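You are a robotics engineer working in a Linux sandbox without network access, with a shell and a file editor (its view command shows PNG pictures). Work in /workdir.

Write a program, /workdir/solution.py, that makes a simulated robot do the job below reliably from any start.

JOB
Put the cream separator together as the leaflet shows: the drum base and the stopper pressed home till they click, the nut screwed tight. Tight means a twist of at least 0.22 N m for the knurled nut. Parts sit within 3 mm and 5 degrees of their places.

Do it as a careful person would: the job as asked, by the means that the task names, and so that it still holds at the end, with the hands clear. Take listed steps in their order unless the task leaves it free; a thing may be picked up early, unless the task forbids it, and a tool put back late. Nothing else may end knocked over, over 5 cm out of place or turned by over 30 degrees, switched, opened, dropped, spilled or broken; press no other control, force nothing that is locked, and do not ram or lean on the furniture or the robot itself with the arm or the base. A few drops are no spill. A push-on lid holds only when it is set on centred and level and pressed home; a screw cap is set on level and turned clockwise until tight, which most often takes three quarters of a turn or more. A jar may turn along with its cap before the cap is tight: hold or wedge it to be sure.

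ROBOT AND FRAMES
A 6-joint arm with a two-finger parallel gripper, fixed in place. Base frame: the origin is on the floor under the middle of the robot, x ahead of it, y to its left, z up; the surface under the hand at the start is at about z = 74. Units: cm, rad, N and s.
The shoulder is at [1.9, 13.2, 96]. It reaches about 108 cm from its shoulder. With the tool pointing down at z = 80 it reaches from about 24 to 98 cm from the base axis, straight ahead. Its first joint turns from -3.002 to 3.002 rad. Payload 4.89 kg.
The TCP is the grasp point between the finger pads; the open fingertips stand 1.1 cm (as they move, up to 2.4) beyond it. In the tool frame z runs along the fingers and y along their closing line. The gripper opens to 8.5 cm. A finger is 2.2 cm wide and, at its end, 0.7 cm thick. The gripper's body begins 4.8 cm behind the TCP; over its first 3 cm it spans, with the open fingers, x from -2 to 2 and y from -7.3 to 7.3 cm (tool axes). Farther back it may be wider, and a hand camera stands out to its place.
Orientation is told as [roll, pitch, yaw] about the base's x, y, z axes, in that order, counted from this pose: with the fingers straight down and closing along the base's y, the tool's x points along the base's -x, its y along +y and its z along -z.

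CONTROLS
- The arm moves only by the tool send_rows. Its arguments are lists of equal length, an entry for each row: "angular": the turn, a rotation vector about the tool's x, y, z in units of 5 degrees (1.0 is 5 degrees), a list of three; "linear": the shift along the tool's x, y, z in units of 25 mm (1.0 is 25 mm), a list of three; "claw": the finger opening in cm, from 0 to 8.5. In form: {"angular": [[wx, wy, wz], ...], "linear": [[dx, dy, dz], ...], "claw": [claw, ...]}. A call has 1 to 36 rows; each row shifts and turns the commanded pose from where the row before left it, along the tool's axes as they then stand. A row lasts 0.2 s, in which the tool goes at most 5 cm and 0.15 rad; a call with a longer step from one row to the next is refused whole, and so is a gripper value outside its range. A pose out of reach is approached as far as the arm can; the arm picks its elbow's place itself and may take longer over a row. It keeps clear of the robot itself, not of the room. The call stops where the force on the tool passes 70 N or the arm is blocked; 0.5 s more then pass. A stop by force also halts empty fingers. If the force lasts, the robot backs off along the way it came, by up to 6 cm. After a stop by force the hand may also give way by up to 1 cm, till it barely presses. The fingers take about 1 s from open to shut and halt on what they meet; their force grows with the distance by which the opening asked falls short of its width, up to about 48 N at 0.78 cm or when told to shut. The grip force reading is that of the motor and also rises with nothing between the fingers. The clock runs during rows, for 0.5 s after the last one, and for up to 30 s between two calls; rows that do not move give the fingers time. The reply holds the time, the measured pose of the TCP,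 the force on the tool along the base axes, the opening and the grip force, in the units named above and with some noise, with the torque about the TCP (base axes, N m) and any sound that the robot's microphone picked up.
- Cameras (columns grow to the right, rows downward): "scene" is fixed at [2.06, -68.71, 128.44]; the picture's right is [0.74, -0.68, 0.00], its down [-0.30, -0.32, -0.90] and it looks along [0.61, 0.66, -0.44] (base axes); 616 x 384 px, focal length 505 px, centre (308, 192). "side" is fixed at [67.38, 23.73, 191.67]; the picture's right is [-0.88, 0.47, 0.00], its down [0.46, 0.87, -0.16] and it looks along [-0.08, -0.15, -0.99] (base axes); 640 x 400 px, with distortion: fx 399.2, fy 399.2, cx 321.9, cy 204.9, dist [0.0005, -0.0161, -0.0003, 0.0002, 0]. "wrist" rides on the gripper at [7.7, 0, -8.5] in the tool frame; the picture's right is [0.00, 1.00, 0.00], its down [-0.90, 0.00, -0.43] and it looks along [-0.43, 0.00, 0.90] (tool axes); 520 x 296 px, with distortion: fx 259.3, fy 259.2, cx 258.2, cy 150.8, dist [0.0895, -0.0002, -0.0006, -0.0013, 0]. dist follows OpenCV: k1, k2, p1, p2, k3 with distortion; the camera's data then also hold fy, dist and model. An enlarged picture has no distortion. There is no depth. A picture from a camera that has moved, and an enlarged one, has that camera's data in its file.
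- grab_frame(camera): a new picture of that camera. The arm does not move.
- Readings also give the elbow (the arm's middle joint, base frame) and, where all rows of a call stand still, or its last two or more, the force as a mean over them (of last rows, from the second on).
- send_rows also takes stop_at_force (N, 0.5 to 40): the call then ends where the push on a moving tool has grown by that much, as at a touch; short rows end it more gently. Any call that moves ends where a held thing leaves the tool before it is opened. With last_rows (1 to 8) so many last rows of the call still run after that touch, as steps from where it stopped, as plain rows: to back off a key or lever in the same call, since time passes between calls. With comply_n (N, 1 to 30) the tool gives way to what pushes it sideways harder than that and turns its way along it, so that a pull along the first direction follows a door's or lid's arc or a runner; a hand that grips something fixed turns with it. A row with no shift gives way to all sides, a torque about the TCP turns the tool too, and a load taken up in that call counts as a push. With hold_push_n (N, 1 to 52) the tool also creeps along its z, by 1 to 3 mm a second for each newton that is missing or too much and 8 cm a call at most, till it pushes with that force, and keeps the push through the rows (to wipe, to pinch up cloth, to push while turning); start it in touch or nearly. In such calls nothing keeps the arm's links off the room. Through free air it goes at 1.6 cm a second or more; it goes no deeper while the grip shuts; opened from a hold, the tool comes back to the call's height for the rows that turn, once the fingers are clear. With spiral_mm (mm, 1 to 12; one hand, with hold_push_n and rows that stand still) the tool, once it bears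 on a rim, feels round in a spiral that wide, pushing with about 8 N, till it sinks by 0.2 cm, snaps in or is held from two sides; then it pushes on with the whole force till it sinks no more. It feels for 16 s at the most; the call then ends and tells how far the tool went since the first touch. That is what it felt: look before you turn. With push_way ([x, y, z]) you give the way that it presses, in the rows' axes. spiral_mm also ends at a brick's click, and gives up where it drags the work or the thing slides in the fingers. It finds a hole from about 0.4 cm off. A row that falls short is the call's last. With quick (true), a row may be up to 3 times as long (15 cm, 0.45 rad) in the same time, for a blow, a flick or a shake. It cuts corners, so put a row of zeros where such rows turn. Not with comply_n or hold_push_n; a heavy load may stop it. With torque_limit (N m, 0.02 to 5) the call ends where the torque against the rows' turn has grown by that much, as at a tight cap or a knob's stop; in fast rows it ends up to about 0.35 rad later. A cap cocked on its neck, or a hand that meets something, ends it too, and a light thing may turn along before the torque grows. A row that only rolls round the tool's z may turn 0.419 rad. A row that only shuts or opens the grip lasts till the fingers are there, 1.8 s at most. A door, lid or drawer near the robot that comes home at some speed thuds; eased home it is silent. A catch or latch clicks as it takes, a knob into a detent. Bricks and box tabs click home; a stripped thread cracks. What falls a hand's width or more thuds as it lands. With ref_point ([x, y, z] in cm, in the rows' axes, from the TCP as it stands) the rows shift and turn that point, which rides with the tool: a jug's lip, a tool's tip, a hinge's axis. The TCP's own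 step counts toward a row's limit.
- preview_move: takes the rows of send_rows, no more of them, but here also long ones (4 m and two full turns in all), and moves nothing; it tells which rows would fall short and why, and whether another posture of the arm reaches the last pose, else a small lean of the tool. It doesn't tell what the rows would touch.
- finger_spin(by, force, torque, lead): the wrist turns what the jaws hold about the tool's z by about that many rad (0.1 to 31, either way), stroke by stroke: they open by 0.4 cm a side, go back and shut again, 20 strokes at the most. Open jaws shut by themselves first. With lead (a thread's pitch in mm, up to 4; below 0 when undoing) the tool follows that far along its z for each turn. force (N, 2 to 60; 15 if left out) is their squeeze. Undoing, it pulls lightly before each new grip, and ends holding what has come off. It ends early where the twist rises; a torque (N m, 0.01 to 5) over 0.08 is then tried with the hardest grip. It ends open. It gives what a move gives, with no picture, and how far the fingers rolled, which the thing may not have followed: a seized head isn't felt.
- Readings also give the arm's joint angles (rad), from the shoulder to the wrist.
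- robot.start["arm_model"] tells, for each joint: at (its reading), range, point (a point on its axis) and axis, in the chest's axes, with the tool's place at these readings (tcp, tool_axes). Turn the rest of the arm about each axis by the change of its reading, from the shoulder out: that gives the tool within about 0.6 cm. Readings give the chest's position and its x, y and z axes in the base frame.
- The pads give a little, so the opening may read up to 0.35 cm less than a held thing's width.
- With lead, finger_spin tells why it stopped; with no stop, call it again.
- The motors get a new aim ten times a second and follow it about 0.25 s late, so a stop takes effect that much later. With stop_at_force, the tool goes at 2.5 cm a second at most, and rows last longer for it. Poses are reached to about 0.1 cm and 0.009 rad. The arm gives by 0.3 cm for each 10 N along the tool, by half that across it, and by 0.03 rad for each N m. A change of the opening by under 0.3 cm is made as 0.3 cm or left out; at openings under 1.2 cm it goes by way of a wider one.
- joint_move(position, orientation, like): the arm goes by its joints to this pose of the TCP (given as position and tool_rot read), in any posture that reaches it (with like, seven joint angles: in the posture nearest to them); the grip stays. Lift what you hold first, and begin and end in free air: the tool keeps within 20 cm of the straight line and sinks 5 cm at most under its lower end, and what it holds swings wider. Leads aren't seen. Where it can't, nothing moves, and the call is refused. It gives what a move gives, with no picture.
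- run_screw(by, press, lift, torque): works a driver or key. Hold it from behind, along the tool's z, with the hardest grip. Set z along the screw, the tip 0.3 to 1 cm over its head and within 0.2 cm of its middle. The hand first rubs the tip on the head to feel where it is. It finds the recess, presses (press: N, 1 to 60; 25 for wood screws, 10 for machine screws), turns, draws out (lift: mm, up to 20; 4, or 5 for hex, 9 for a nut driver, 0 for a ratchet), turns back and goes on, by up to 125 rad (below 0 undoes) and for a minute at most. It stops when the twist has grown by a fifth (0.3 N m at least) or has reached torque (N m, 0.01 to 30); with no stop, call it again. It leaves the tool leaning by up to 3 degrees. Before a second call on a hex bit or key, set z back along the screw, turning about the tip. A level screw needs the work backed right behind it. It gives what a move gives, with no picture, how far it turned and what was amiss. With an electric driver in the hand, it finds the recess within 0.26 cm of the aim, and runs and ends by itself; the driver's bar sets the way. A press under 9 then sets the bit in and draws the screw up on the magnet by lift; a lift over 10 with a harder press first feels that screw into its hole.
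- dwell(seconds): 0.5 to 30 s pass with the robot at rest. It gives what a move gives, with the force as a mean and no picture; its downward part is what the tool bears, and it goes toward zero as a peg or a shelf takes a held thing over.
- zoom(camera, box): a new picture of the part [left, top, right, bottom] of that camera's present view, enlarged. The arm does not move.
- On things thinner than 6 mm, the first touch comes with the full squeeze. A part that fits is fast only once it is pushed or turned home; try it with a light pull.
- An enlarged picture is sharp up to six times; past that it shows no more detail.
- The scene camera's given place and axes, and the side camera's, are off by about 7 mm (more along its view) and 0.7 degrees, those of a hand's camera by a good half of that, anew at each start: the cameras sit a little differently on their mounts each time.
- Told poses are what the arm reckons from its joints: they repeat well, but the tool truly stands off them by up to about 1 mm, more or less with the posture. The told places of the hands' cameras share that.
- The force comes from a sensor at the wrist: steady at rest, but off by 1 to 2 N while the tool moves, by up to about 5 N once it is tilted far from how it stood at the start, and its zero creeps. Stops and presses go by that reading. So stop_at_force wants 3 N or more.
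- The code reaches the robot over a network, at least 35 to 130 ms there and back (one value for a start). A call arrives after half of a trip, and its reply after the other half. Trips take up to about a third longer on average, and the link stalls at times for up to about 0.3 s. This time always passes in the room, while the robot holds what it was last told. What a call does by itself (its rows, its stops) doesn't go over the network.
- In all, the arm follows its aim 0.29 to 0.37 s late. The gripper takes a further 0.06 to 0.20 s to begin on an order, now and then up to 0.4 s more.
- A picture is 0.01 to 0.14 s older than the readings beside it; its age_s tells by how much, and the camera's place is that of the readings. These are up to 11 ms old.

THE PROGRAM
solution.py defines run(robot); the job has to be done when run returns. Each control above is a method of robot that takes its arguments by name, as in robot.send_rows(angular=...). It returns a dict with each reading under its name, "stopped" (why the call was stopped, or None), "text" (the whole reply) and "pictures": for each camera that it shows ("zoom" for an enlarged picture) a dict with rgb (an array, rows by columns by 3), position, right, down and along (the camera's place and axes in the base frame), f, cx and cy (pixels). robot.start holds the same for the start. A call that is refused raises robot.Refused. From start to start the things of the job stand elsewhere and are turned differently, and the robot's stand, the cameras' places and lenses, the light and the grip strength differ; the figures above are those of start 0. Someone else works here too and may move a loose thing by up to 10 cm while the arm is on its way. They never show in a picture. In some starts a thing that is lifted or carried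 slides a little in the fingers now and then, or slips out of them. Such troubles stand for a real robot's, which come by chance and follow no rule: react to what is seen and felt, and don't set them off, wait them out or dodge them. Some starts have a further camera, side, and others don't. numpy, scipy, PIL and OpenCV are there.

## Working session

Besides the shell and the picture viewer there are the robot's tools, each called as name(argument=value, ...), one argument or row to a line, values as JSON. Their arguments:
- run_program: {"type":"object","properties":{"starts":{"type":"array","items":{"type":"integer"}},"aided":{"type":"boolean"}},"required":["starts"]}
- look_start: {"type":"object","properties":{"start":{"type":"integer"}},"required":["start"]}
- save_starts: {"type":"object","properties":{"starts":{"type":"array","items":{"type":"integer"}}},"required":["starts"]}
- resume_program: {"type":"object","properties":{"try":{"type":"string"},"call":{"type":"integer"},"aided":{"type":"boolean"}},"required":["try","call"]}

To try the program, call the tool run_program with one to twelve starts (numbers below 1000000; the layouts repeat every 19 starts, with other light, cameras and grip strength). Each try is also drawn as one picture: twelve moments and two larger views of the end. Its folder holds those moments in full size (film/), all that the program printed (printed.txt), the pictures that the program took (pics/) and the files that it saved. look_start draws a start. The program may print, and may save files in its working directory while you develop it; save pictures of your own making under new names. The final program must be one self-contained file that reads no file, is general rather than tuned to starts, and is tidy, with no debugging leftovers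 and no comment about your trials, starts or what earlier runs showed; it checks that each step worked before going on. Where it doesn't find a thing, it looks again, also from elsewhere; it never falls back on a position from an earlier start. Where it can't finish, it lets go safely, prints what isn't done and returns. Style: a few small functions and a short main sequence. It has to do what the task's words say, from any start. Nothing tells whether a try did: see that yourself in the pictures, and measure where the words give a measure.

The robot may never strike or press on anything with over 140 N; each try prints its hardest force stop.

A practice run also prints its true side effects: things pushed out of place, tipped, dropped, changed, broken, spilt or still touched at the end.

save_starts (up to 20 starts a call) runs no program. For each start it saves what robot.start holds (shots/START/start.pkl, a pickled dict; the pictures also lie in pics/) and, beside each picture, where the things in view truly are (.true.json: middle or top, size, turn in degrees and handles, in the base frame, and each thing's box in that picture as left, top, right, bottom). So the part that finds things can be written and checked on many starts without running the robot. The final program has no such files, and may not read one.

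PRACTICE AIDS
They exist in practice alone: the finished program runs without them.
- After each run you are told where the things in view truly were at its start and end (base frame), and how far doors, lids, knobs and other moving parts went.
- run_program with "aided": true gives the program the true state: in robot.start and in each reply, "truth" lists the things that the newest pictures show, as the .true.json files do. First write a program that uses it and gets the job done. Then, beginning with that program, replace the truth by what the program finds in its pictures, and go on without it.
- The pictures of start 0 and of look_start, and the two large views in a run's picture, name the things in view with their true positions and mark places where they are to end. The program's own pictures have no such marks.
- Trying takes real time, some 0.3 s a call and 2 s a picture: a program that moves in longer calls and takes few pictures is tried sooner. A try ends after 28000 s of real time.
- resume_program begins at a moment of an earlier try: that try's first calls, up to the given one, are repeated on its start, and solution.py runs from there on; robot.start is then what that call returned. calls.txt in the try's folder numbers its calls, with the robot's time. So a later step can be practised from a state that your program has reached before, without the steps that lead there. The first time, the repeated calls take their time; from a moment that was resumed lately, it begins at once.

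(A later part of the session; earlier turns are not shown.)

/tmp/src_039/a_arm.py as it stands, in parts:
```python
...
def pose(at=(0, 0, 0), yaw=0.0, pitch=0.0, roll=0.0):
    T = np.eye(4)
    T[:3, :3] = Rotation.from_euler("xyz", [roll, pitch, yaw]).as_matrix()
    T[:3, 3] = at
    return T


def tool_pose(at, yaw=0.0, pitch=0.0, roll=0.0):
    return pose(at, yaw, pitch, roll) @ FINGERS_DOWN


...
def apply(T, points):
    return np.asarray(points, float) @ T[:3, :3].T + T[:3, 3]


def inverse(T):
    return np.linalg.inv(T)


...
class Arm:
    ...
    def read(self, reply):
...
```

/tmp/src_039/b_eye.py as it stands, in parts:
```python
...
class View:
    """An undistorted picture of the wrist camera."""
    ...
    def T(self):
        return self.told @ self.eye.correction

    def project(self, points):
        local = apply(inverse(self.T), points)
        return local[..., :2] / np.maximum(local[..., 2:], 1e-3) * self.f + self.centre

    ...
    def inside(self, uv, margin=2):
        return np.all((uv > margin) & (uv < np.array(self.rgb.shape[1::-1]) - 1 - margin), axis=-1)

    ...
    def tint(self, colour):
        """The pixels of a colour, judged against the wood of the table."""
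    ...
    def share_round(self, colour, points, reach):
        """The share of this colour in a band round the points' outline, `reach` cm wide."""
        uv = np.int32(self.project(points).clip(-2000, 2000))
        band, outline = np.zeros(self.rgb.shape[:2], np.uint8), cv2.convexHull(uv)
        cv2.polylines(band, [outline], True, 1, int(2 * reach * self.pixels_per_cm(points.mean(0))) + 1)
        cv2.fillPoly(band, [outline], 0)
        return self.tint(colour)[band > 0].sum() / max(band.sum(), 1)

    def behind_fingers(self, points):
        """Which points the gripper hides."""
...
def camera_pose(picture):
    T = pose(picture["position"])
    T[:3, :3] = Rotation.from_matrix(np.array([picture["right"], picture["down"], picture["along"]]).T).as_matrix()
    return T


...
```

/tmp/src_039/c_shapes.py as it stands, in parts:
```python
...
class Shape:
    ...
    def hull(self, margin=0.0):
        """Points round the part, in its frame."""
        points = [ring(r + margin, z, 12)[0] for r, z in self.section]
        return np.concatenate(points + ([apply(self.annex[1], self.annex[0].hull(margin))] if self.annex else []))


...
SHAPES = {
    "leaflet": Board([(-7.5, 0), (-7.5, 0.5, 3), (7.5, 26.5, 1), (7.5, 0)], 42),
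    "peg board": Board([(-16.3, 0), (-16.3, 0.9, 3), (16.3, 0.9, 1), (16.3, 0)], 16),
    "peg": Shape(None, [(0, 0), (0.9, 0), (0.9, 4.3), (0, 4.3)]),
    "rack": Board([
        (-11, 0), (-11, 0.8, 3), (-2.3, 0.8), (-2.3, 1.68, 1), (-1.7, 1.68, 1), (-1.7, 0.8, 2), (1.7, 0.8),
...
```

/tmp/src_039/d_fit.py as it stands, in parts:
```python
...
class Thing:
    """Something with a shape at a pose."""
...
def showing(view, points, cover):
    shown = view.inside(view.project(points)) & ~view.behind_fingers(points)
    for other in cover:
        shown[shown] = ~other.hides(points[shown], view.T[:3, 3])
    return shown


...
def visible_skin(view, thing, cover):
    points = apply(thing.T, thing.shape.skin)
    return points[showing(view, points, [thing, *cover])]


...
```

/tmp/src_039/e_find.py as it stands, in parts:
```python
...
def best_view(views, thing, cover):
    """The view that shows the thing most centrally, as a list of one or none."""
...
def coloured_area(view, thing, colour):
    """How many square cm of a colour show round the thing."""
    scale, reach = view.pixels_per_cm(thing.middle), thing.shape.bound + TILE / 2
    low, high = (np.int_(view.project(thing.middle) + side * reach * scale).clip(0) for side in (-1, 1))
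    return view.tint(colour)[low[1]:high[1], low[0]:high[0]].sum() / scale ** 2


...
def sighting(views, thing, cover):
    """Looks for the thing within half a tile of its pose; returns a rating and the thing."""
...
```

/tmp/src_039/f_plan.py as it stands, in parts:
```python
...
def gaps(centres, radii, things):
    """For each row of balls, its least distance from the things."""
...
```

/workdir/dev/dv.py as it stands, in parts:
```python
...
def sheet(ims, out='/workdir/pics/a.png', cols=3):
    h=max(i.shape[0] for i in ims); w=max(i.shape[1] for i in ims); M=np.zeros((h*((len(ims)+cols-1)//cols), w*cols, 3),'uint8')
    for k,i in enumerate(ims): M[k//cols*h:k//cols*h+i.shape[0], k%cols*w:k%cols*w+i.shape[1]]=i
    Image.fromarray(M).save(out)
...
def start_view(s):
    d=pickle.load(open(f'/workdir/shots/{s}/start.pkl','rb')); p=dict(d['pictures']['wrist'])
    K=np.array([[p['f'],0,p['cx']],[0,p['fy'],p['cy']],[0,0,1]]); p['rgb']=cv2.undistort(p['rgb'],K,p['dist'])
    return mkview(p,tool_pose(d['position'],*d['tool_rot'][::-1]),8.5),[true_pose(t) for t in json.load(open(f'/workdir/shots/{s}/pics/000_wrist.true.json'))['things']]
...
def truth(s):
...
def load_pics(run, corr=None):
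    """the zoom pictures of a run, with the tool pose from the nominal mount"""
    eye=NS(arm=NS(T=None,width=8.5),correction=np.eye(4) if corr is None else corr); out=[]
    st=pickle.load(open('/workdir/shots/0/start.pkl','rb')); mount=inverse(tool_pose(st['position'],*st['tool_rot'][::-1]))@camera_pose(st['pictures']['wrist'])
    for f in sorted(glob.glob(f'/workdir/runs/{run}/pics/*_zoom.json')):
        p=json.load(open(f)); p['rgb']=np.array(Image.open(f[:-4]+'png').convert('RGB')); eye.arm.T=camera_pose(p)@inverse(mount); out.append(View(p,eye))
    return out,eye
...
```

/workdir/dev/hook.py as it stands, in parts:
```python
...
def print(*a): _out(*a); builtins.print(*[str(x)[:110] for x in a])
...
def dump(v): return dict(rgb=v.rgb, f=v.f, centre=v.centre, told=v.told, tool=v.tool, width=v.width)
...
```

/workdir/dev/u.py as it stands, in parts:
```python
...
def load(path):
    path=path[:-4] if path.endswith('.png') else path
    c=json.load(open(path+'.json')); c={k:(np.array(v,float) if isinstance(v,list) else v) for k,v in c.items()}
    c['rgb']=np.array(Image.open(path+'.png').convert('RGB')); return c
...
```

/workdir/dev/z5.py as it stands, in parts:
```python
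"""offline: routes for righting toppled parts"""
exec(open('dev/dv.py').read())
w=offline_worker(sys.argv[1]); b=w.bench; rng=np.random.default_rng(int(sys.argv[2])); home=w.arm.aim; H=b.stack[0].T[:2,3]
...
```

View /workdir/pics/a.png

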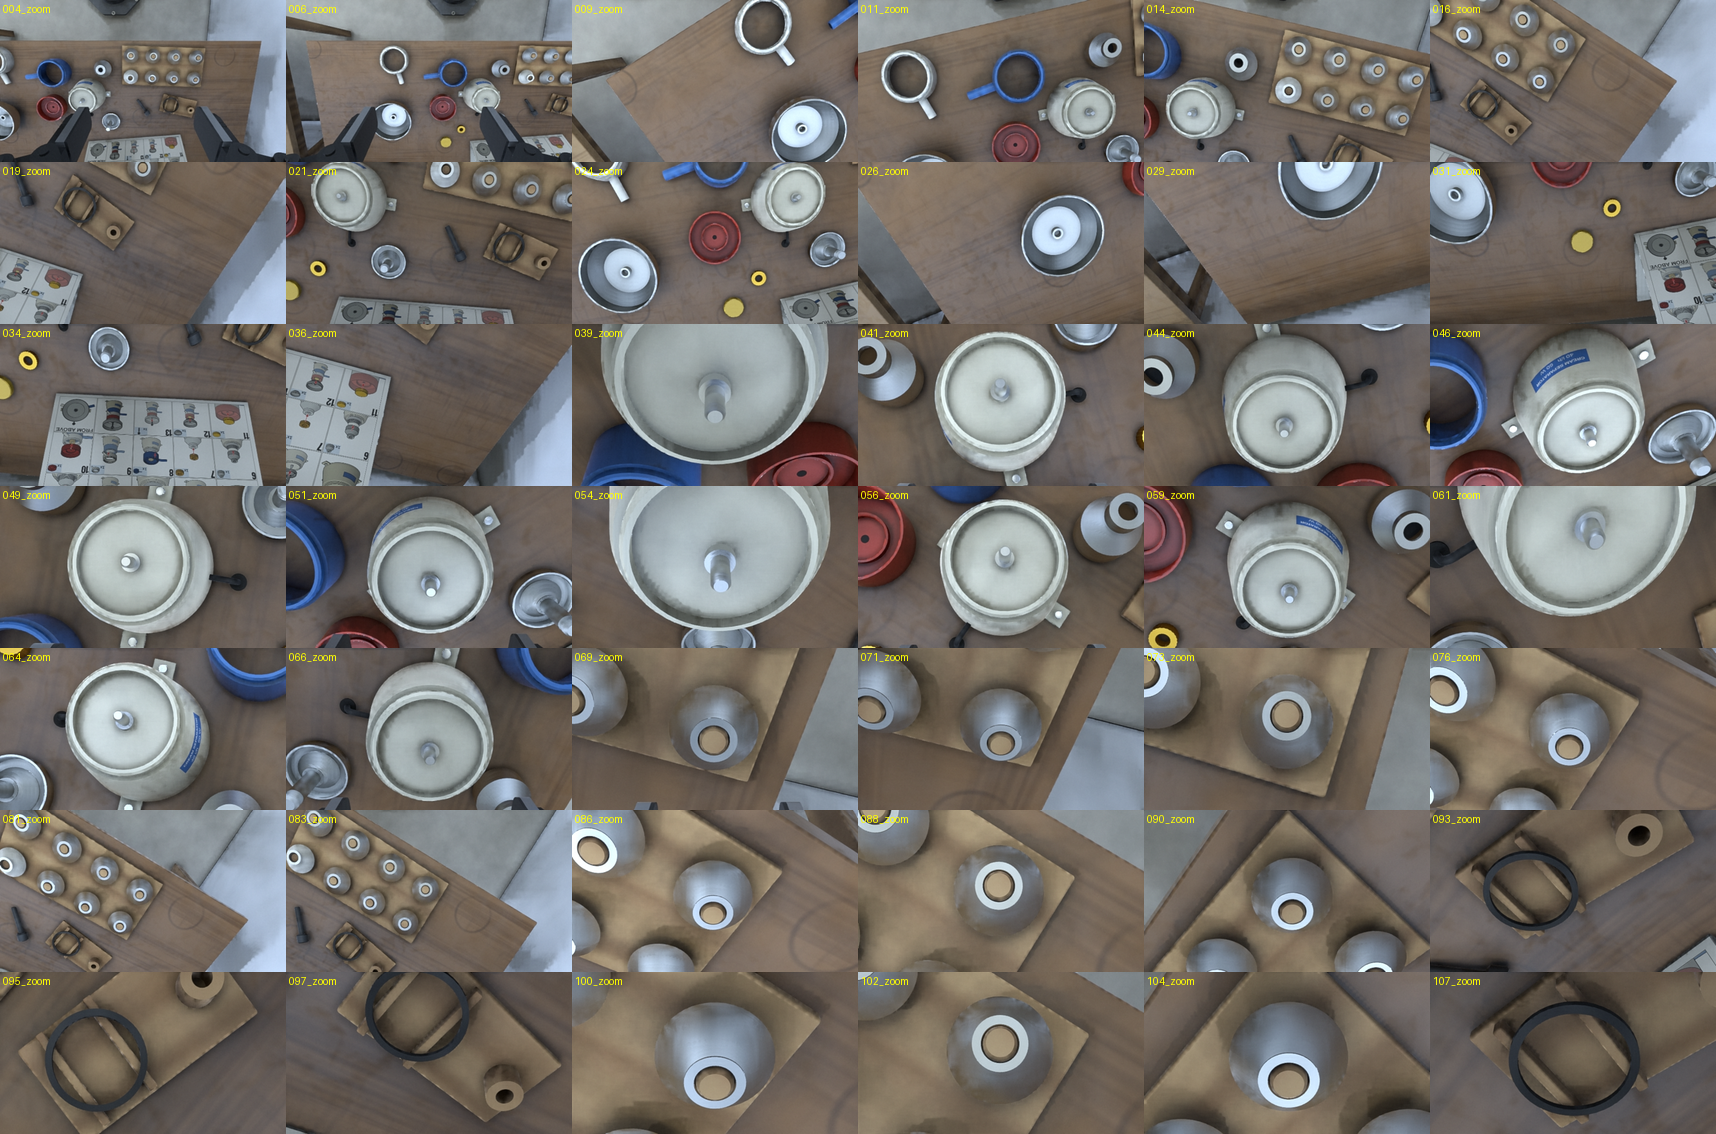

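```bash
cd /workdir && cat > dev/y1.py <<'EOF'
exec(open('dev/dv.py').read())
views, eye = load_pics('041_start113')
sv = views[2:14]
ims=[]
for v in sv:
    im=(255*(v.rgb/255.)**.8).astype('uint8'); m=im.copy(); m[v.tint('wood')]=(255,160,0); m[v.tint('pale')]=(255,255,255); m[v.tint('dark')]=(0,0,0)
    ims+= [cv2.resize(im,None,fx=.75,fy=.75), cv2.resize(m,None,fx=.75,fy=.75)]
sheet(ims, cols=4)
th=Thing('drum base', pose((81.2,8.8,74)))
s=best_view(sv, th, [])
print([sv.index(v) for v in s], coloured_area(s[0],th,'pale'), coloured_area(s[0],th,'wood'))
print(sighting(sv, th, [])[0], s[0].share_round('wood', apply(th.T, th.shape.hull()),1.5))
EOF
python3 dev/y1.py
```

```text
[5] 270.8936753204684 53.12737840714519
0.0795126474703483 0.058093994778067884
```

View /workdir/pics/a.png

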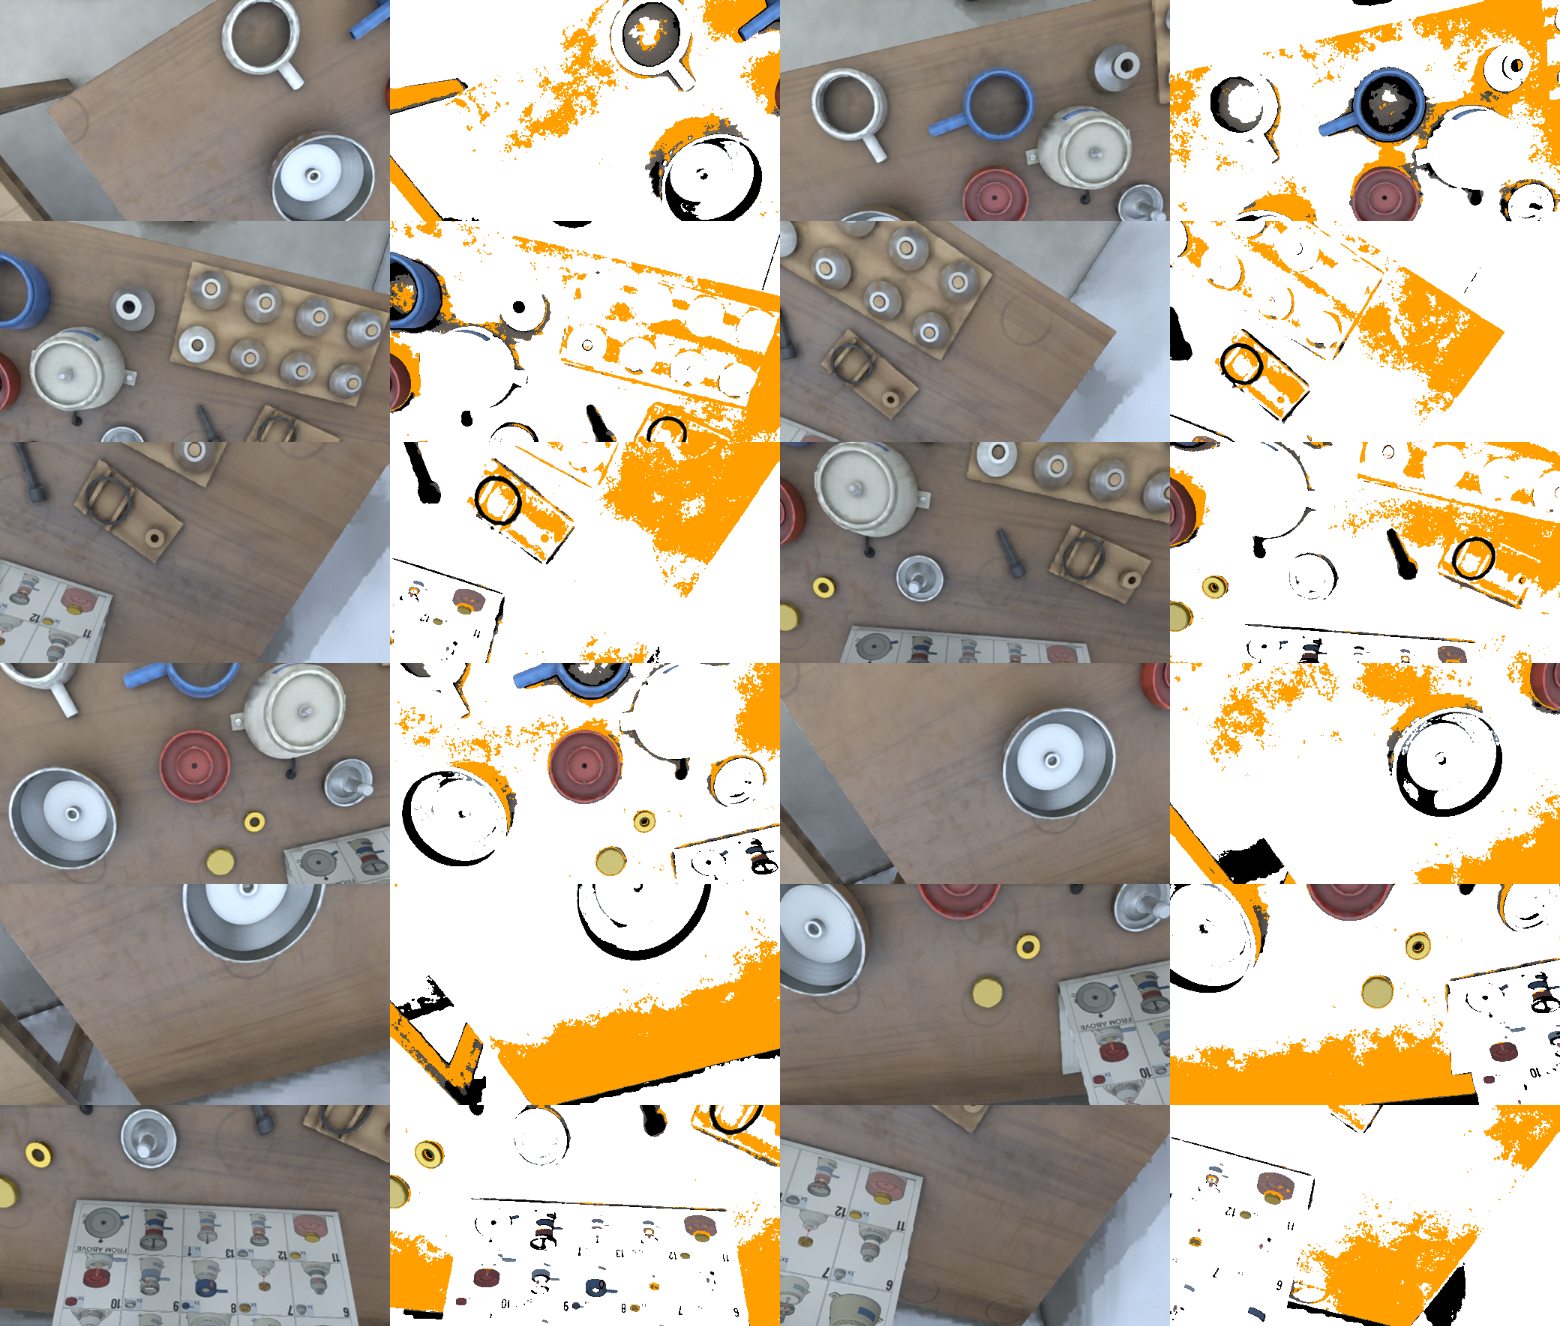

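```bash
cd /workdir && ls shots | tr '\n' ' '; du -sh shots runs; df -h . | tail -1
```

```text
0 1 10 11 12 13 14 15 16 17 18 19 2 20 21 22 23 24 25 26 27 28 29 3 30 31 32 33 34 35 36 37 38 4 5 6 7 8 9 109M	shots
2.7G	runs
/dev/vda        252G  4.3G   77G   6% /
```

save_starts(
  starts=[1000,1001,1002,1003,1004,1005,1006,1007,1008,1009,1010,1011,1012,1013,1014,1015,1016,1017,1018,1019],
)

```text
shots/1000: start.pkl, pics/000_scene.true.json, pics/000_wrist.true.json, pics/000_side.true.json
shots/1001: start.pkl, pics/000_scene.true.json, pics/000_wrist.true.json, pics/000_side.true.json
shots/1002: start.pkl, pics/000_scene.true.json, pics/000_wrist.true.json, pics/000_side.true.json
shots/1003: start.pkl, pics/000_scene.true.json, pics/000_wrist.true.json, pics/000_side.true.json
shots/1004: start.pkl, pics/000_scene.true.json, pics/000_wrist.true.json, pics/000_side.true.json
shots/1005: start.pkl, pics/000_scene.true.json, pics/000_wrist.true.json, pics/000_side.true.json
shots/1006: start.pkl, pics/000_scene.true.json, pics/000_wrist.true.json, pics/000_side.true.json
shots/1007: start.pkl, pics/000_scene.true.json, pics/000_wrist.true.json, pics/000_side.true.json
shots/1008: start.pkl, pics/000_scene.true.json, pics/000_wrist.true.json, pics/000_side.true.json
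shots/1009: start.pkl, pics/000_scene.true.json, pics/000_wrist.true.json, pics/000_side.true.json
shots/1010: start.pkl, pics/000_scene.true.json, pics/000_wrist.true.json, pics/000_side.true.json
shots/1011: start.pkl, pics/000_scene.true.json, pics/000_wrist.true.json, pics/000_side.true.json
shots/1012: start.pkl, pics/000_scene.true.json, pics/000_wrist.true.json, pics/000_side.true.json
shots/1013: start.pkl, pics/000_scene.true.json, pics/000_wrist.true.json, pics/000_side.true.json
shots/1014: start.pkl, pics/000_scene.true.json, pics/000_wrist.true.json, pics/000_side.true.json
shots/1015: start.pkl, pics/000_scene.true.json, pics/000_wrist.true.json, pics/000_side.true.json
shots/1016: start.pkl, pics/000_scene.true.json, pics/000_wrist.true.json, pics/000_side.true.json
shots/1017: start.pkl, pics/000_scene.true.json, pics/000_wrist.true.json, pics/000_side.true.json
shots/1018: start.pkl, pics/000_scene.true.json, pics/000_wrist.true.json, pics/000_side.true.json
shots/1019: start.pkl, pics/000_scene.true.json, pics/000_wrist.true.json, pics/000_side.true.json
```

save_starts(
  starts=[1020,1021,1022,1023,1024,1025,1026,1027,1028,1029,1030,1031,1032,1033,1034,1035,1036,1037,1038,1039],
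)

```text
shots/1020: start.pkl, pics/000_scene.true.json, pics/000_wrist.true.json, pics/000_side.true.json
shots/1021: start.pkl, pics/000_scene.true.json, pics/000_wrist.true.json, pics/000_side.true.json
shots/1022: start.pkl, pics/000_scene.true.json, pics/000_wrist.true.json, pics/000_side.true.json
shots/1023: start.pkl, pics/000_scene.true.json, pics/000_wrist.true.json, pics/000_side.true.json
shots/1024: start.pkl, pics/000_scene.true.json, pics/000_wrist.true.json, pics/000_side.true.json
shots/1025: start.pkl, pics/000_scene.true.json, pics/000_wrist.true.json, pics/000_side.true.json
shots/1026: start.pkl, pics/000_scene.true.json, pics/000_wrist.true.json, pics/000_side.true.json
shots/1027: start.pkl, pics/000_scene.true.json, pics/000_wrist.true.json, pics/000_side.true.json
shots/1028: start.pkl, pics/000_scene.true.json, pics/000_wrist.true.json, pics/000_side.true.json
shots/1029: start.pkl, pics/000_scene.true.json, pics/000_wrist.true.json, pics/000_side.true.json
shots/1030: start.pkl, pics/000_scene.true.json, pics/000_wrist.true.json, pics/000_side.true.json
shots/1031: start.pkl, pics/000_scene.true.json, pics/000_wrist.true.json, pics/000_side.true.json
shots/1032: start.pkl, pics/000_scene.true.json, pics/000_wrist.true.json, pics/000_side.true.json
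shots/1033: start.pkl, pics/000_scene.true.json, pics/000_wrist.true.json, pics/000_side.true.json
shots/1034: start.pkl, pics/000_scene.true.json, pics/000_wrist.true.json, pics/000_side.true.json
shots/1035: start.pkl, pics/000_scene.true.json, pics/000_wrist.true.json, pics/000_side.true.json
shots/1036: start.pkl, pics/000_scene.true.json, pics/000_wrist.true.json, pics/000_side.true.json
shots/1037: start.pkl, pics/000_scene.true.json, pics/000_wrist.true.json, pics/000_side.true.json
shots/1038: start.pkl, pics/000_scene.true.json, pics/000_wrist.true.json, pics/000_side.true.json
shots/1039: start.pkl, pics/000_scene.true.json, pics/000_wrist.true.json, pics/000_side.true.json
```

save_starts(
  starts=[1040,1041,1042,1043,1044,1045,1046,1047,1048,1049,1050,1051,1052,1053,1054,1055,1056,1057,1058,1059],
)

```text
shots/1040: start.pkl, pics/000_scene.true.json, pics/000_wrist.true.json, pics/000_side.true.json
shots/1041: start.pkl, pics/000_scene.true.json, pics/000_wrist.true.json, pics/000_side.true.json
shots/1042: start.pkl, pics/000_scene.true.json, pics/000_wrist.true.json, pics/000_side.true.json
shots/1043: start.pkl, pics/000_scene.true.json, pics/000_wrist.true.json, pics/000_side.true.json
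shots/1044: start.pkl, pics/000_scene.true.json, pics/000_wrist.true.json, pics/000_side.true.json
shots/1045: start.pkl, pics/000_scene.true.json, pics/000_wrist.true.json, pics/000_side.true.json
shots/1046: start.pkl, pics/000_scene.true.json, pics/000_wrist.true.json, pics/000_side.true.json
shots/1047: start.pkl, pics/000_scene.true.json, pics/000_wrist.true.json, pics/000_side.true.json
shots/1048: start.pkl, pics/000_scene.true.json, pics/000_wrist.true.json, pics/000_side.true.json
shots/1049: start.pkl, pics/000_scene.true.json, pics/000_wrist.true.json, pics/000_side.true.json
shots/1050: start.pkl, pics/000_scene.true.json, pics/000_wrist.true.json, pics/000_side.true.json
shots/1051: start.pkl, pics/000_scene.true.json, pics/000_wrist.true.json, pics/000_side.true.json
shots/1052: start.pkl, pics/000_scene.true.json, pics/000_wrist.true.json, pics/000_side.true.json
shots/1053: start.pkl, pics/000_scene.true.json, pics/000_wrist.true.json, pics/000_side.true.json
shots/1054: start.pkl, pics/000_scene.true.json, pics/000_wrist.true.json, pics/000_side.true.json
shots/1055: start.pkl, pics/000_scene.true.json, pics/000_wrist.true.json, pics/000_side.true.json
shots/1056: start.pkl, pics/000_scene.true.json, pics/000_wrist.true.json, pics/000_side.true.json
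shots/1057: start.pkl, pics/000_scene.true.json, pics/000_wrist.true.json, pics/000_side.true.json
shots/1058: start.pkl, pics/000_scene.true.json, pics/000_wrist.true.json, pics/000_side.true.json
shots/1059: start.pkl, pics/000_scene.true.json, pics/000_wrist.true.json, pics/000_side.true.json
```

save_starts(
  starts=[1060,1061,1062,1063,1064,1065,1066,1067,1068,1069,1070,1071,1072,1073,1074,1075,1076,1077,1078,1079],
)

```text
shots/1060: start.pkl, pics/000_scene.true.json, pics/000_wrist.true.json, pics/000_side.true.json
shots/1061: start.pkl, pics/000_scene.true.json, pics/000_wrist.true.json, pics/000_side.true.json
shots/1062: start.pkl, pics/000_scene.true.json, pics/000_wrist.true.json, pics/000_side.true.json
shots/1063: start.pkl, pics/000_scene.true.json, pics/000_wrist.true.json, pics/000_side.true.json
shots/1064: start.pkl, pics/000_scene.true.json, pics/000_wrist.true.json, pics/000_side.true.json
shots/1065: start.pkl, pics/000_scene.true.json, pics/000_wrist.true.json, pics/000_side.true.json
shots/1066: start.pkl, pics/000_scene.true.json, pics/000_wrist.true.json, pics/000_side.true.json
shots/1067: start.pkl, pics/000_scene.true.json, pics/000_wrist.true.json, pics/000_side.true.json
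shots/1068: start.pkl, pics/000_scene.true.json, pics/000_wrist.true.json, pics/000_side.true.json
shots/1069: start.pkl, pics/000_scene.true.json, pics/000_wrist.true.json, pics/000_side.true.json
shots/1070: start.pkl, pics/000_scene.true.json, pics/000_wrist.true.json, pics/000_side.true.json
shots/1071: start.pkl, pics/000_scene.true.json, pics/000_wrist.true.json, pics/000_side.true.json
shots/1072: start.pkl, pics/000_scene.true.json, pics/000_wrist.true.json, pics/000_side.true.json
shots/1073: start.pkl, pics/000_scene.true.json, pics/000_wrist.true.json, pics/000_side.true.json
shots/1074: start.pkl, pics/000_scene.true.json, pics/000_wrist.true.json, pics/000_side.true.json
shots/1075: start.pkl, pics/000_scene.true.json, pics/000_wrist.true.json, pics/000_side.true.json
shots/1076: start.pkl, pics/000_scene.true.json, pics/000_wrist.true.json, pics/000_side.true.json
shots/1077: start.pkl, pics/000_scene.true.json, pics/000_wrist.true.json, pics/000_side.true.json
shots/1078: start.pkl, pics/000_scene.true.json, pics/000_wrist.true.json, pics/000_side.true.json
shots/1079: start.pkl, pics/000_scene.true.json, pics/000_wrist.true.json, pics/000_side.true.json
```

```bash
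cd /workdir && cat > dev/y2.py <<'EOF'
exec(open('dev/dv.py').read())
import os
rows=[]
for s in sorted(int(x) for x in os.listdir('shots')):
    v,tr=start_view(s)
    h=[T for n,T in truth(s) if 'housing' in n]
    g=np.stack(np.meshgrid(np.arange(52.,95),np.arange(-50.,50),[74.]),-1).reshape(-1,3)
    uv=v.project(g); ok=v.inside(uv,10)&~v.behind_fingers(g)
    u,w=np.int_(uv[ok]).T
    L=np.log(cv2.GaussianBlur(v.rgb.astype(np.float32),(0,0),.7)+4)[w,u]
    warm,sunny=L[:,0]-L[:,1],L[:,1]-L[:,2]
    rows.append((s,np.median(warm),np.median(sunny),np.median(L[:,1]),ok.sum(), v.tint('wood')[w,u].mean()))
r=np.array(rows)
print(np.percentile(r[:,1:],[0,2,10,50,90,98,100],axis=0).round(3))
print(r[np.argsort(r[:,5])[:8]].round(3))
order=np.argsort(r[:,1]+r[:,2]); pick=list(order[:8])+list(order[-4:])
ims=[]
for k in pick:
    im=start_view(int(r[k,0]))[0].rgb.copy(); cv2.putText(im,'%d %.2f %.2f %.2f'%tuple(r[k,:4]),(4,16),0,.5,(255,255,0),1); ims.append(cv2.resize(im,None,fx=.75,fy=.75))
sheet(ims,cols=4)
EOF
python3 dev/y2.py
```

```text
[[8.30000e-02 1.60000e-02 4.11900e+00 1.28100e+03 3.84000e-01]
 [9.60000e-02 3.30000e-02 4.33700e+00 1.58436e+03 4.71000e-01]
 [1.28000e-01 5.80000e-02 4.42900e+00 1.72780e+03 5.70000e-01]
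 [1.69000e-01 1.23000e-01 4.57300e+00 2.67700e+03 6.64000e-01]
 [2.20000e-01 1.79000e-01 4.70000e+00 3.32500e+03 7.54000e-01]
 [2.50000e-01 2.08000e-01 4.78900e+00 3.69780e+03 8.18000e-01]
 [2.71000e-01 2.37000e-01 4.83400e+00 3.78500e+03 8.48000e-01]]
[[1.035e+03 8.300e-02 5.300e-02 4.771e+00 1.949e+03 3.840e-01]
 [3.000e+00 9.400e-02 1.900e-02 4.607e+00 2.469e+03 4.630e-01]
 [1.024e+03 9.100e-02 4.100e-02 4.688e+00 2.896e+03 4.700e-01]
 [1.065e+03 1.000e-01 3.000e-02 4.639e+00 2.956e+03 4.730e-01]
 [1.009e+03 1.510e-01 1.600e-02 4.601e+00 3.132e+03 4.960e-01]
 [2.400e+01 1.060e-01 7.500e-02 4.711e+00 1.700e+03 5.260e-01]
 [1.048e+03 1.350e-01 7.000e-02 4.535e+00 2.008e+03 5.400e-01]
 [2.800e+01 1.620e-01 1.180e-01 4.602e+00 1.744e+03 5.550e-01]]
```

View /workdir/pics/a.png

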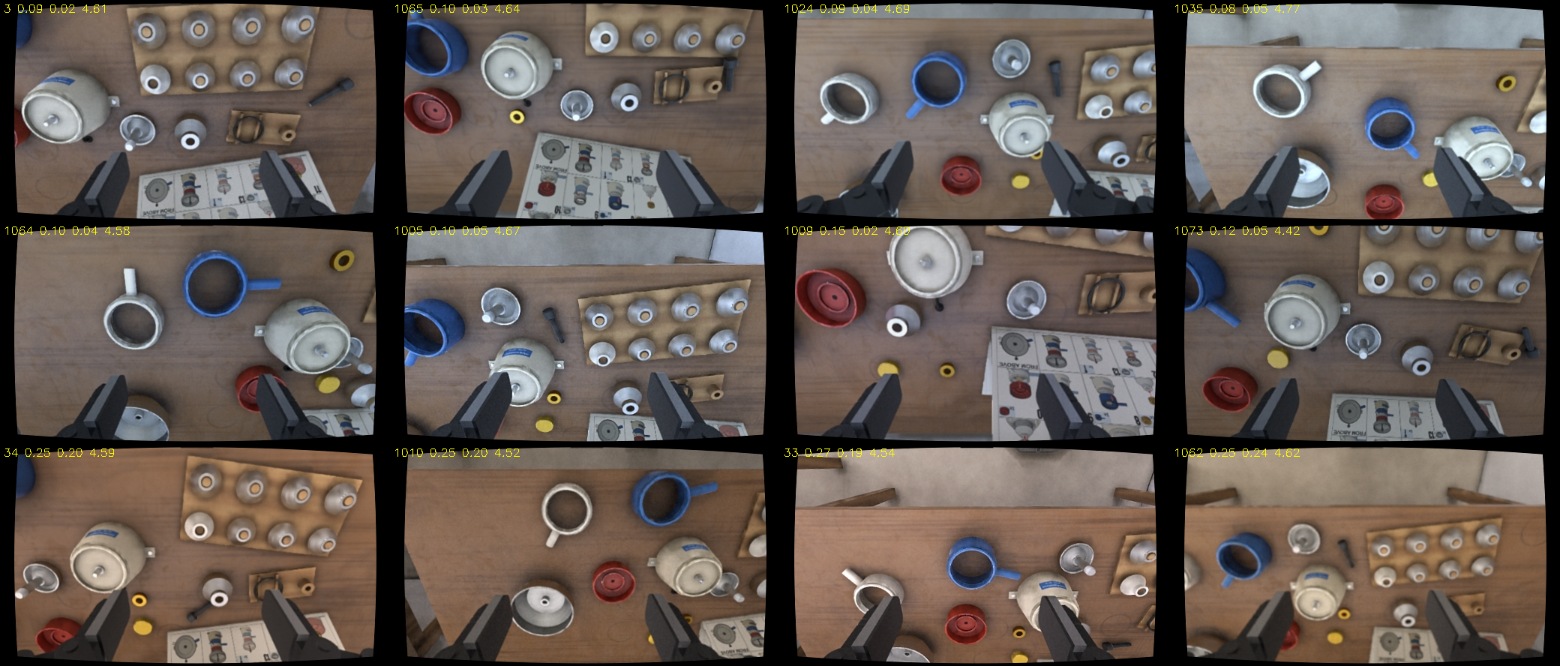

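```bash
cd /workdir && ls runs | awk -F_ '{print $1}' | sort -u | tr '\n' ' '; for r in runs/0[23]*; do n=$(ls $r/pics/*zoom.png 2>/dev/null | wc -l); b=$(ls $r/bench.pkl 2>/dev/null | wc -l); echo -n "${r#runs/}:$n:$b "; done; ls dev
```

```text
002 003 004 005 006 007 008 009 011 012 013 014 015 016 017 018 019 020 021 022 023 024 025 026 027 028 029 030 031 032 033 034 035 036 037 038 039 040 041 020_start0:30:1 021_start0:36:0 021_start8:36:0 022_start0:75:1 023_start0:81:1 024_start0:231:1 025_start1:189:1 025_start2:174:1 025_start3:134:1 026_start10:9:0 026_start11:185:1 026_start12:202:1 026_start13:12:0 026_start14:9:0 026_start17:114:1 026_start4:12:0 026_start5:12:0 026_start6:134:1 026_start7:51:1 026_start8:232:1 026_start9:133:1 027_start10:123:1 027_start13:132:1 027_start14:60:1 027_start15:132:1 027_start16:355:1 027_start4:415:1 027_start5:142:1 028_start23:2:0 028_start29:2:0 029_start42:127:1 029_start48:165:1 030_start0:133:1 030_start13:147:1 030_start14:108:1 030_start16:192:1 031_start25:50:1 031_start31:28:1 032_start25:453:1 032_start31:78:1 033_start45:370:1 033_start47:85:1 034_start45:50:1 034_start47:50:1 035_start42:68:1 035_start47:68:1 036_start42:70:1 036_start47:70:1 037_start45:128:1 037_start47:149:1 038_start25:171:1 038_start42:165:1 039_start100:124:0 039_start101:133:0 039_start102:122:0 039_start103:128:0 039_start104:135:0 039_start105:125:0 bench
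dv.py
e1.py
e10.py
e11.py
e12.py
e13.py
e2.py
e3.py
e4.py
e5.py
e6.py
e7.py
e8.py
e8a.py
e8b.py
e8c.py
e8d.py
e8e.py
e8f.py
e8g.py
e9.py
ed.py
ends.py
hook.py
last.sh
m1.pkl
m1.py
m2.pkl
m2.py
m3.pkl
m3.py
m4.pkl
m4.py
m5.py
m6.py
meas.py
n.sh
shp.py
t1.py
t2.py
t3.py
t4.py
t5.py
t6.py
t7.py
t8.py
u.py
x0.py
x1.py
x2.py
x3.py
x4.py
x5.py
x6.py
x7.py
x8.py
x9.py
y1.py
y2.py
y3.py
y4.py
y5.py
y6.py
y7.py
y8.py
z1.py
z2.py
z3.py
z4.py
z5.py
```

save_starts(
  starts=[100,101,102,103,104,105,106,107,108,109,110,111,112,113,114,115,116,117,118],
)

```text
shots/100: start.pkl, pics/000_scene.true.json, pics/000_wrist.true.json, pics/000_side.true.json
shots/101: start.pkl, pics/000_scene.true.json, pics/000_wrist.true.json, pics/000_side.true.json
shots/102: start.pkl, pics/000_scene.true.json, pics/000_wrist.true.json, pics/000_side.true.json
shots/103: start.pkl, pics/000_scene.true.json, pics/000_wrist.true.json, pics/000_side.true.json
shots/104: start.pkl, pics/000_scene.true.json, pics/000_wrist.true.json, pics/000_side.true.json
shots/105: start.pkl, pics/000_scene.true.json, pics/000_wrist.true.json, pics/000_side.true.json
shots/106: start.pkl, pics/000_scene.true.json, pics/000_wrist.true.json, pics/000_side.true.json
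shots/107: start.pkl, pics/000_scene.true.json, pics/000_wrist.true.json, pics/000_side.true.json
shots/108: start.pkl, pics/000_scene.true.json, pics/000_wrist.true.json, pics/000_side.true.json
shots/109: start.pkl, pics/000_scene.true.json, pics/000_wrist.true.json, pics/000_side.true.json
shots/110: start.pkl, pics/000_scene.true.json, pics/000_wrist.true.json, pics/000_side.true.json
shots/111: start.pkl, pics/000_scene.true.json, pics/000_wrist.true.json, pics/000_side.true.json
shots/112: start.pkl, pics/000_scene.true.json, pics/000_wrist.true.json, pics/000_side.true.json
shots/113: start.pkl, pics/000_scene.true.json, pics/000_wrist.true.json, pics/000_side.true.json
shots/114: start.pkl, pics/000_scene.true.json, pics/000_wrist.true.json, pics/000_side.true.json
shots/115: start.pkl, pics/000_scene.true.json, pics/000_wrist.true.json, pics/000_side.true.json
shots/116: start.pkl, pics/000_scene.true.json, pics/000_wrist.true.json, pics/000_side.true.json
shots/117: start.pkl, pics/000_scene.true.json, pics/000_wrist.true.json, pics/000_side.true.json
shots/118: start.pkl, pics/000_scene.true.json, pics/000_wrist.true.json, pics/000_side.true.json
```

```bash
cd /workdir && cat > dev/c1.py <<'EOF'
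exec(open('dev/dv.py').read())
import os
def load_first(run, n=16):
    eye=NS(arm=NS(T=None,width=8.5),correction=np.eye(4)); out=[]
    st=pickle.load(open('/workdir/shots/0/start.pkl','rb')); mount=inverse(tool_pose(st['position'],*st['tool_rot'][::-1]))@camera_pose(st['pictures']['wrist'])
    for f in sorted(glob.glob(f'/workdir/runs/{run}/pics/*_zoom.json'))[:n]:
        p=json.load(open(f)); p['rgb']=np.array(Image.open(f[:-4]+'png').convert('RGB')); eye.arm.T=camera_pose(p)@inverse(mount); out.append(View(p,eye))
    ov=out[:2]; sv=[v for v in out[2:] if abs(v.f-out[2].f)<2 and v.T[2,3]>115]
    return ov,sv,eye
RUNS=[r for r in sorted(os.listdir('runs')) if r[:3] in('039','040','041')]
def chroma(v):
    L=np.log(cv2.GaussianBlur(v.rgb.astype(np.float32),(0,0),.7)+4)
    return np.stack([L[...,0]-L[...,1],L[...,1]-L[...,2],L[...,1]],-1)
def sample(v,pts):
    uv=v.project(pts); ok=v.inside(uv)&~v.behind_fingers(pts); u,w=np.int_(uv[ok]+.5).T
    return chroma(v)[w,u]
if __name__=='__main__':
  data={}
  for run in RUNS:
    s=int(run.split('start')[1]); ov,sv,eye=load_first(run)
    tr=truth(s); things=[Thing('housing' if 'housing' in n else n,T) for n,T in tr if ('housing' in n or n in SHAPES) and n not in('stopper','leaflet')]
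    H=[t for t in things if t.name=='housing']
    H=H[0].T[:2,3] if H else np.array([72,-5.])
    g=np.stack(np.meshgrid(np.arange(-20.,47)+H[0],np.arange(-68.,68)+H[1],[74.]),-1).reshape(-1,3)
    d={}
    g0=np.stack(np.meshgrid(np.arange(25.,100),np.arange(-50.,50),[74.]),-1).reshape(-1,3)
    d['ov']=np.concatenate([sample(v,g0) for v in ov])
    free=g[(gaps(g[:,None],0,things)>1)&~((g[:,0]>H[0]+12)&(np.abs(g[:,1]-H[1]-10)<35))]
    d['wood']=np.concatenate([sample(v,free[showing(v,free,things)]) for v in sv])
    out=np.stack(np.meshgrid(np.arange(-40.,-26)+H[0],np.arange(-68.,68)+H[1],[74.]),-1).reshape(-1,3)
    d['floor']=np.concatenate([sample(v,out) for v in sv+ov])
    for t in things:
        for v in best_view(sv,t,[o for o in things if o is not t]):
            d.setdefault(t.name,np.zeros((0,3))); d[t.name]=np.r_[d[t.name],sample(v,visible_skin(v,t,[o for o in things if o is not t]))]
    data[s]=d
    w=np.median(d['wood'],0)
    print(s,len(sv),'wood',w.round(2),np.percentile(d['wood'][:,:2]-w[:2],[5,95],axis=0).T.round(2).tolist(),'ov50',(np.median(d['ov'],0)-w)[:2].round(2),'ov70',(np.percentile(d['ov'],70,axis=0)-w)[:2].round(2),'floor',(np.median(d['floor'],0)-w).round(2))
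  pickle.dump(data,open('/tmp/c1.pkl','wb'))
EOF
python3 dev/c1.py
```

```text
100 12 wood [0.1  0.05 4.47] [[-0.19, 0.06], [-0.15, 0.13]] ov50 [-0. -0.] ov70 [0.02 0.05] floor [0.02 0.06 0.07]
101 12 wood [0.2  0.16 4.43] [[-0.2, 0.05], [-0.18, 0.11]] ov50 [0. 0.] ov70 [0.02 0.05] floor [0.   0.03 0.12]
102 12 wood [0.17 0.11 4.46] [[-0.18, 0.05], [-0.11, 0.13]] ov50 [-0.01 -0.01] ov70 [0.02 0.05] floor [0.02 0.05 0.07]
103 12 wood [0.16 0.1  4.47] [[-0.17, 0.05], [-0.1, 0.12]] ov50 [-0.03 -0.04] ov70 [0.   0.01] floor [-0.17 -0.12  0.45]
104 14 wood [0.15 0.13 4.9 ] [[-0.18, 0.05], [-0.15, 0.12]] ov50 [-0. -0.] ov70 [0.02 0.05] floor [0.   0.05 0.11]
105 12 wood [0.19 0.15 4.55] [[-0.19, 0.05], [-0.17, 0.11]] ov50 [-0.   -0.01] ov70 [0.02 0.04] floor [-0.    0.03  0.16]
106 14 wood [0.22 0.19 4.59] [[-0.17, 0.05], [-0.12, 0.12]] ov50 [-0.01 -0.02] ov70 [0.01 0.03] floor [-0.16 -0.11  0.27]
107 12 wood [0.11 0.11 4.83] [[-0.17, 0.06], [-0.12, 0.12]] ov50 [-0.02 -0.05] ov70 [0.01 0.01] floor [-0.16 -0.11  0.36]
108 14 wood [0.13 0.11 4.66] [[-0.18, 0.06], [-0.16, 0.12]] ov50 [0.01 0.02] ov70 [0.02 0.06] floor [0.02 0.07 0.01]
109 12 wood [0.17 0.09 4.49] [[-0.19, 0.06], [-0.17, 0.13]] ov50 [0.   0.01] ov70 [0.02 0.05] floor [0.01 0.05 0.22]
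110 12 wood [0.22 0.1  4.48] [[-0.17, 0.07], [-0.11, 0.14]] ov50 [-0.01 -0.01] ov70 [0.01 0.04] floor [-0.15 -0.09  0.24]
111 14 wood [0.16 0.11 4.67] [[-0.18, 0.05], [-0.15, 0.12]] ov50 [-0. -0.] ov70 [0.02 0.04] floor [-0.02 -0.    0.13]
112 8 wood [0.18 0.13 4.68] [[-0.16, 0.05], [-0.09, 0.11]] ov50 [-0.03 -0.05] ov70 [0. 0.] floor [-0.16 -0.11  0.41]
113 12 wood [0.1  0.08 4.6 ] [[-0.16, 0.05], [-0.11, 0.11]] ov50 [-0.03 -0.05] ov70 [0.01 0.01] floor [-0.15 -0.1   0.42]
114 14 wood [0.2  0.18 4.49] [[-0.2, 0.05], [-0.18, 0.11]] ov50 [0.   0.01] ov70 [0.02 0.05] floor [0.02 0.05 0.04]
115 14 wood [0.19 0.14 4.62] [[-0.18, 0.06], [-0.16, 0.11]] ov50 [0.   0.01] ov70 [0.03 0.05] floor [0.03 0.08 0.04]
116 12 wood [0.18 0.12 4.7 ] [[-0.2, 0.04], [-0.19, 0.1]] ov50 [-0.  0.] ov70 [0.02 0.05] floor [0.01 0.05 0.01]
117 12 wood [0.2  0.17 4.65] [[-0.19, 0.05], [-0.15, 0.12]] ov50 [-0. -0.] ov70 [0.02 0.05] floor [-0.    0.03  0.09]
118 12 wood [0.22 0.2  4.69] [[-0.18, 0.06], [-0.13, 0.11]] ov50 [-0.02 -0.04] ov70 [0.01 0.01] floor [-0.17 -0.13  0.35]
```

```bash
cd /workdir && cat > dev/c2.py <<'EOF'
import pickle, numpy as np, cv2
from PIL import Image
data=pickle.load(open('/tmp/c1.pkl','rb'))
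names=['wood','floor','drum base','cone disc','top disc','hood','cream spout','milk bowl','sealing ring','skim milk spout','float chamber','nut']
ims=[]
for n in names:
    P=np.concatenate([d[n]-np.median(d['wood'],0) for s,d in data.items() if n in d and (n!='floor' or s in(103,106,107,110,112,113,118))])
    print(n,len(P),'warm',np.percentile(P[:,0],[5,25,50,75,95]).round(2),'sunny',np.percentile(P[:,1],[5,25,50,75,95]).round(2),'light',np.percentile(P[:,2],[5,25,50,75,95]).round(2))
    h=np.histogram2d(P[:,1],P[:,0],bins=100,range=[[-.5,.5],[-.5,.5]])[0]; h=np.uint8(255*np.sqrt(h/max(h.max(),1)))
    im=cv2.resize(cv2.applyColorMap(h,cv2.COLORMAP_INFERNO)[...,::-1],(300,300),interpolation=cv2.INTER_NEAREST).copy()
    for k in range(30,300,30): cv2.line(im,(k,0),(k,300),(60,60,60) if k!=150 else (0,140,0),1); cv2.line(im,(0,k),(300,k),(60,60,60) if k!=150 else (0,140,0),1)
    cv2.putText(im,n,(4,16),0,.5,(255,255,0),1); ims.append(im)
Image.fromarray(np.vstack([np.hstack(ims[k:k+4]) for k in (0,4,8)])).save('pics/a.png')
EOF
python3 dev/c2.py
```

```text
wood 291601 warm [-0.18 -0.03  0.    0.02  0.05] sunny [-0.15 -0.05  0.    0.05  0.12] light [-0.38 -0.13  0.    0.11  0.49]
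floor 23632 warm [-0.21 -0.17 -0.16 -0.15  0.03] sunny [-0.2  -0.13 -0.11 -0.09  0.08] light [-0.31  0.22  0.36  0.47  0.57]
drum base 4220 warm [-0.22 -0.21 -0.2  -0.18 -0.05] sunny [-0.19 -0.17 -0.14 -0.12 -0.04] light [-0.35  0.03  0.25  0.45  0.7 ]
cone disc 9892 warm [-0.19 -0.13 -0.08 -0.03  0.01] sunny [-0.15 -0.1  -0.04  0.03  0.11] light [-0.29 -0.09  0.05  0.21  0.6 ]
top disc 1912 warm [-0.2  -0.18 -0.17 -0.15  0.  ] sunny [-0.16 -0.14 -0.13 -0.1   0.09] light [-0.15  0.38  0.55  0.7   0.86]
hood 2369 warm [-0.22 -0.19 -0.14 -0.09 -0.01] sunny [-0.19 -0.16 -0.12 -0.07  0.02] light [-0.55 -0.17  0.04  0.4   0.75]
cream spout 3395 warm [-0.2  -0.18 -0.17 -0.13 -0.02] sunny [-0.15 -0.13 -0.11 -0.09 -0.01] light [-0.49  0.03  0.42  0.67  0.89]
milk bowl 8470 warm [-0.23 -0.22 -0.21 -0.2  -0.02] sunny [-0.2  -0.19 -0.17 -0.14 -0.01] light [-0.51 -0.12  0.21  0.63  0.84]
sealing ring 573 warm [-0.17 -0.11 -0.04  0.01  0.04] sunny [-0.16 -0.1  -0.    0.09  0.15] light [-0.87 -0.69 -0.53 -0.34 -0.09]
skim milk spout 3616 warm [-0.63 -0.56 -0.46 -0.22 -0.03] sunny [-0.62 -0.57 -0.52 -0.35 -0.05] light [-0.8  -0.42 -0.2   0.05  0.27]
float chamber 5597 warm [0.09 0.34 0.43 0.54 0.92] sunny [-0.19 -0.15 -0.09 -0.04  0.08] light [-1.12 -0.65 -0.45 -0.29 -0.12]Traceback (most recent call last):
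  File "/workdir/dev/c2.py", line 7, in <module>
    P=np.concatenate([d[n]-np.median(d['wood'],0) for s,d in data.items() if n in d and (n!='floor' or s in(103,106,107,110,112,113,118))])
ValueError: need at least one array to concatenate
```

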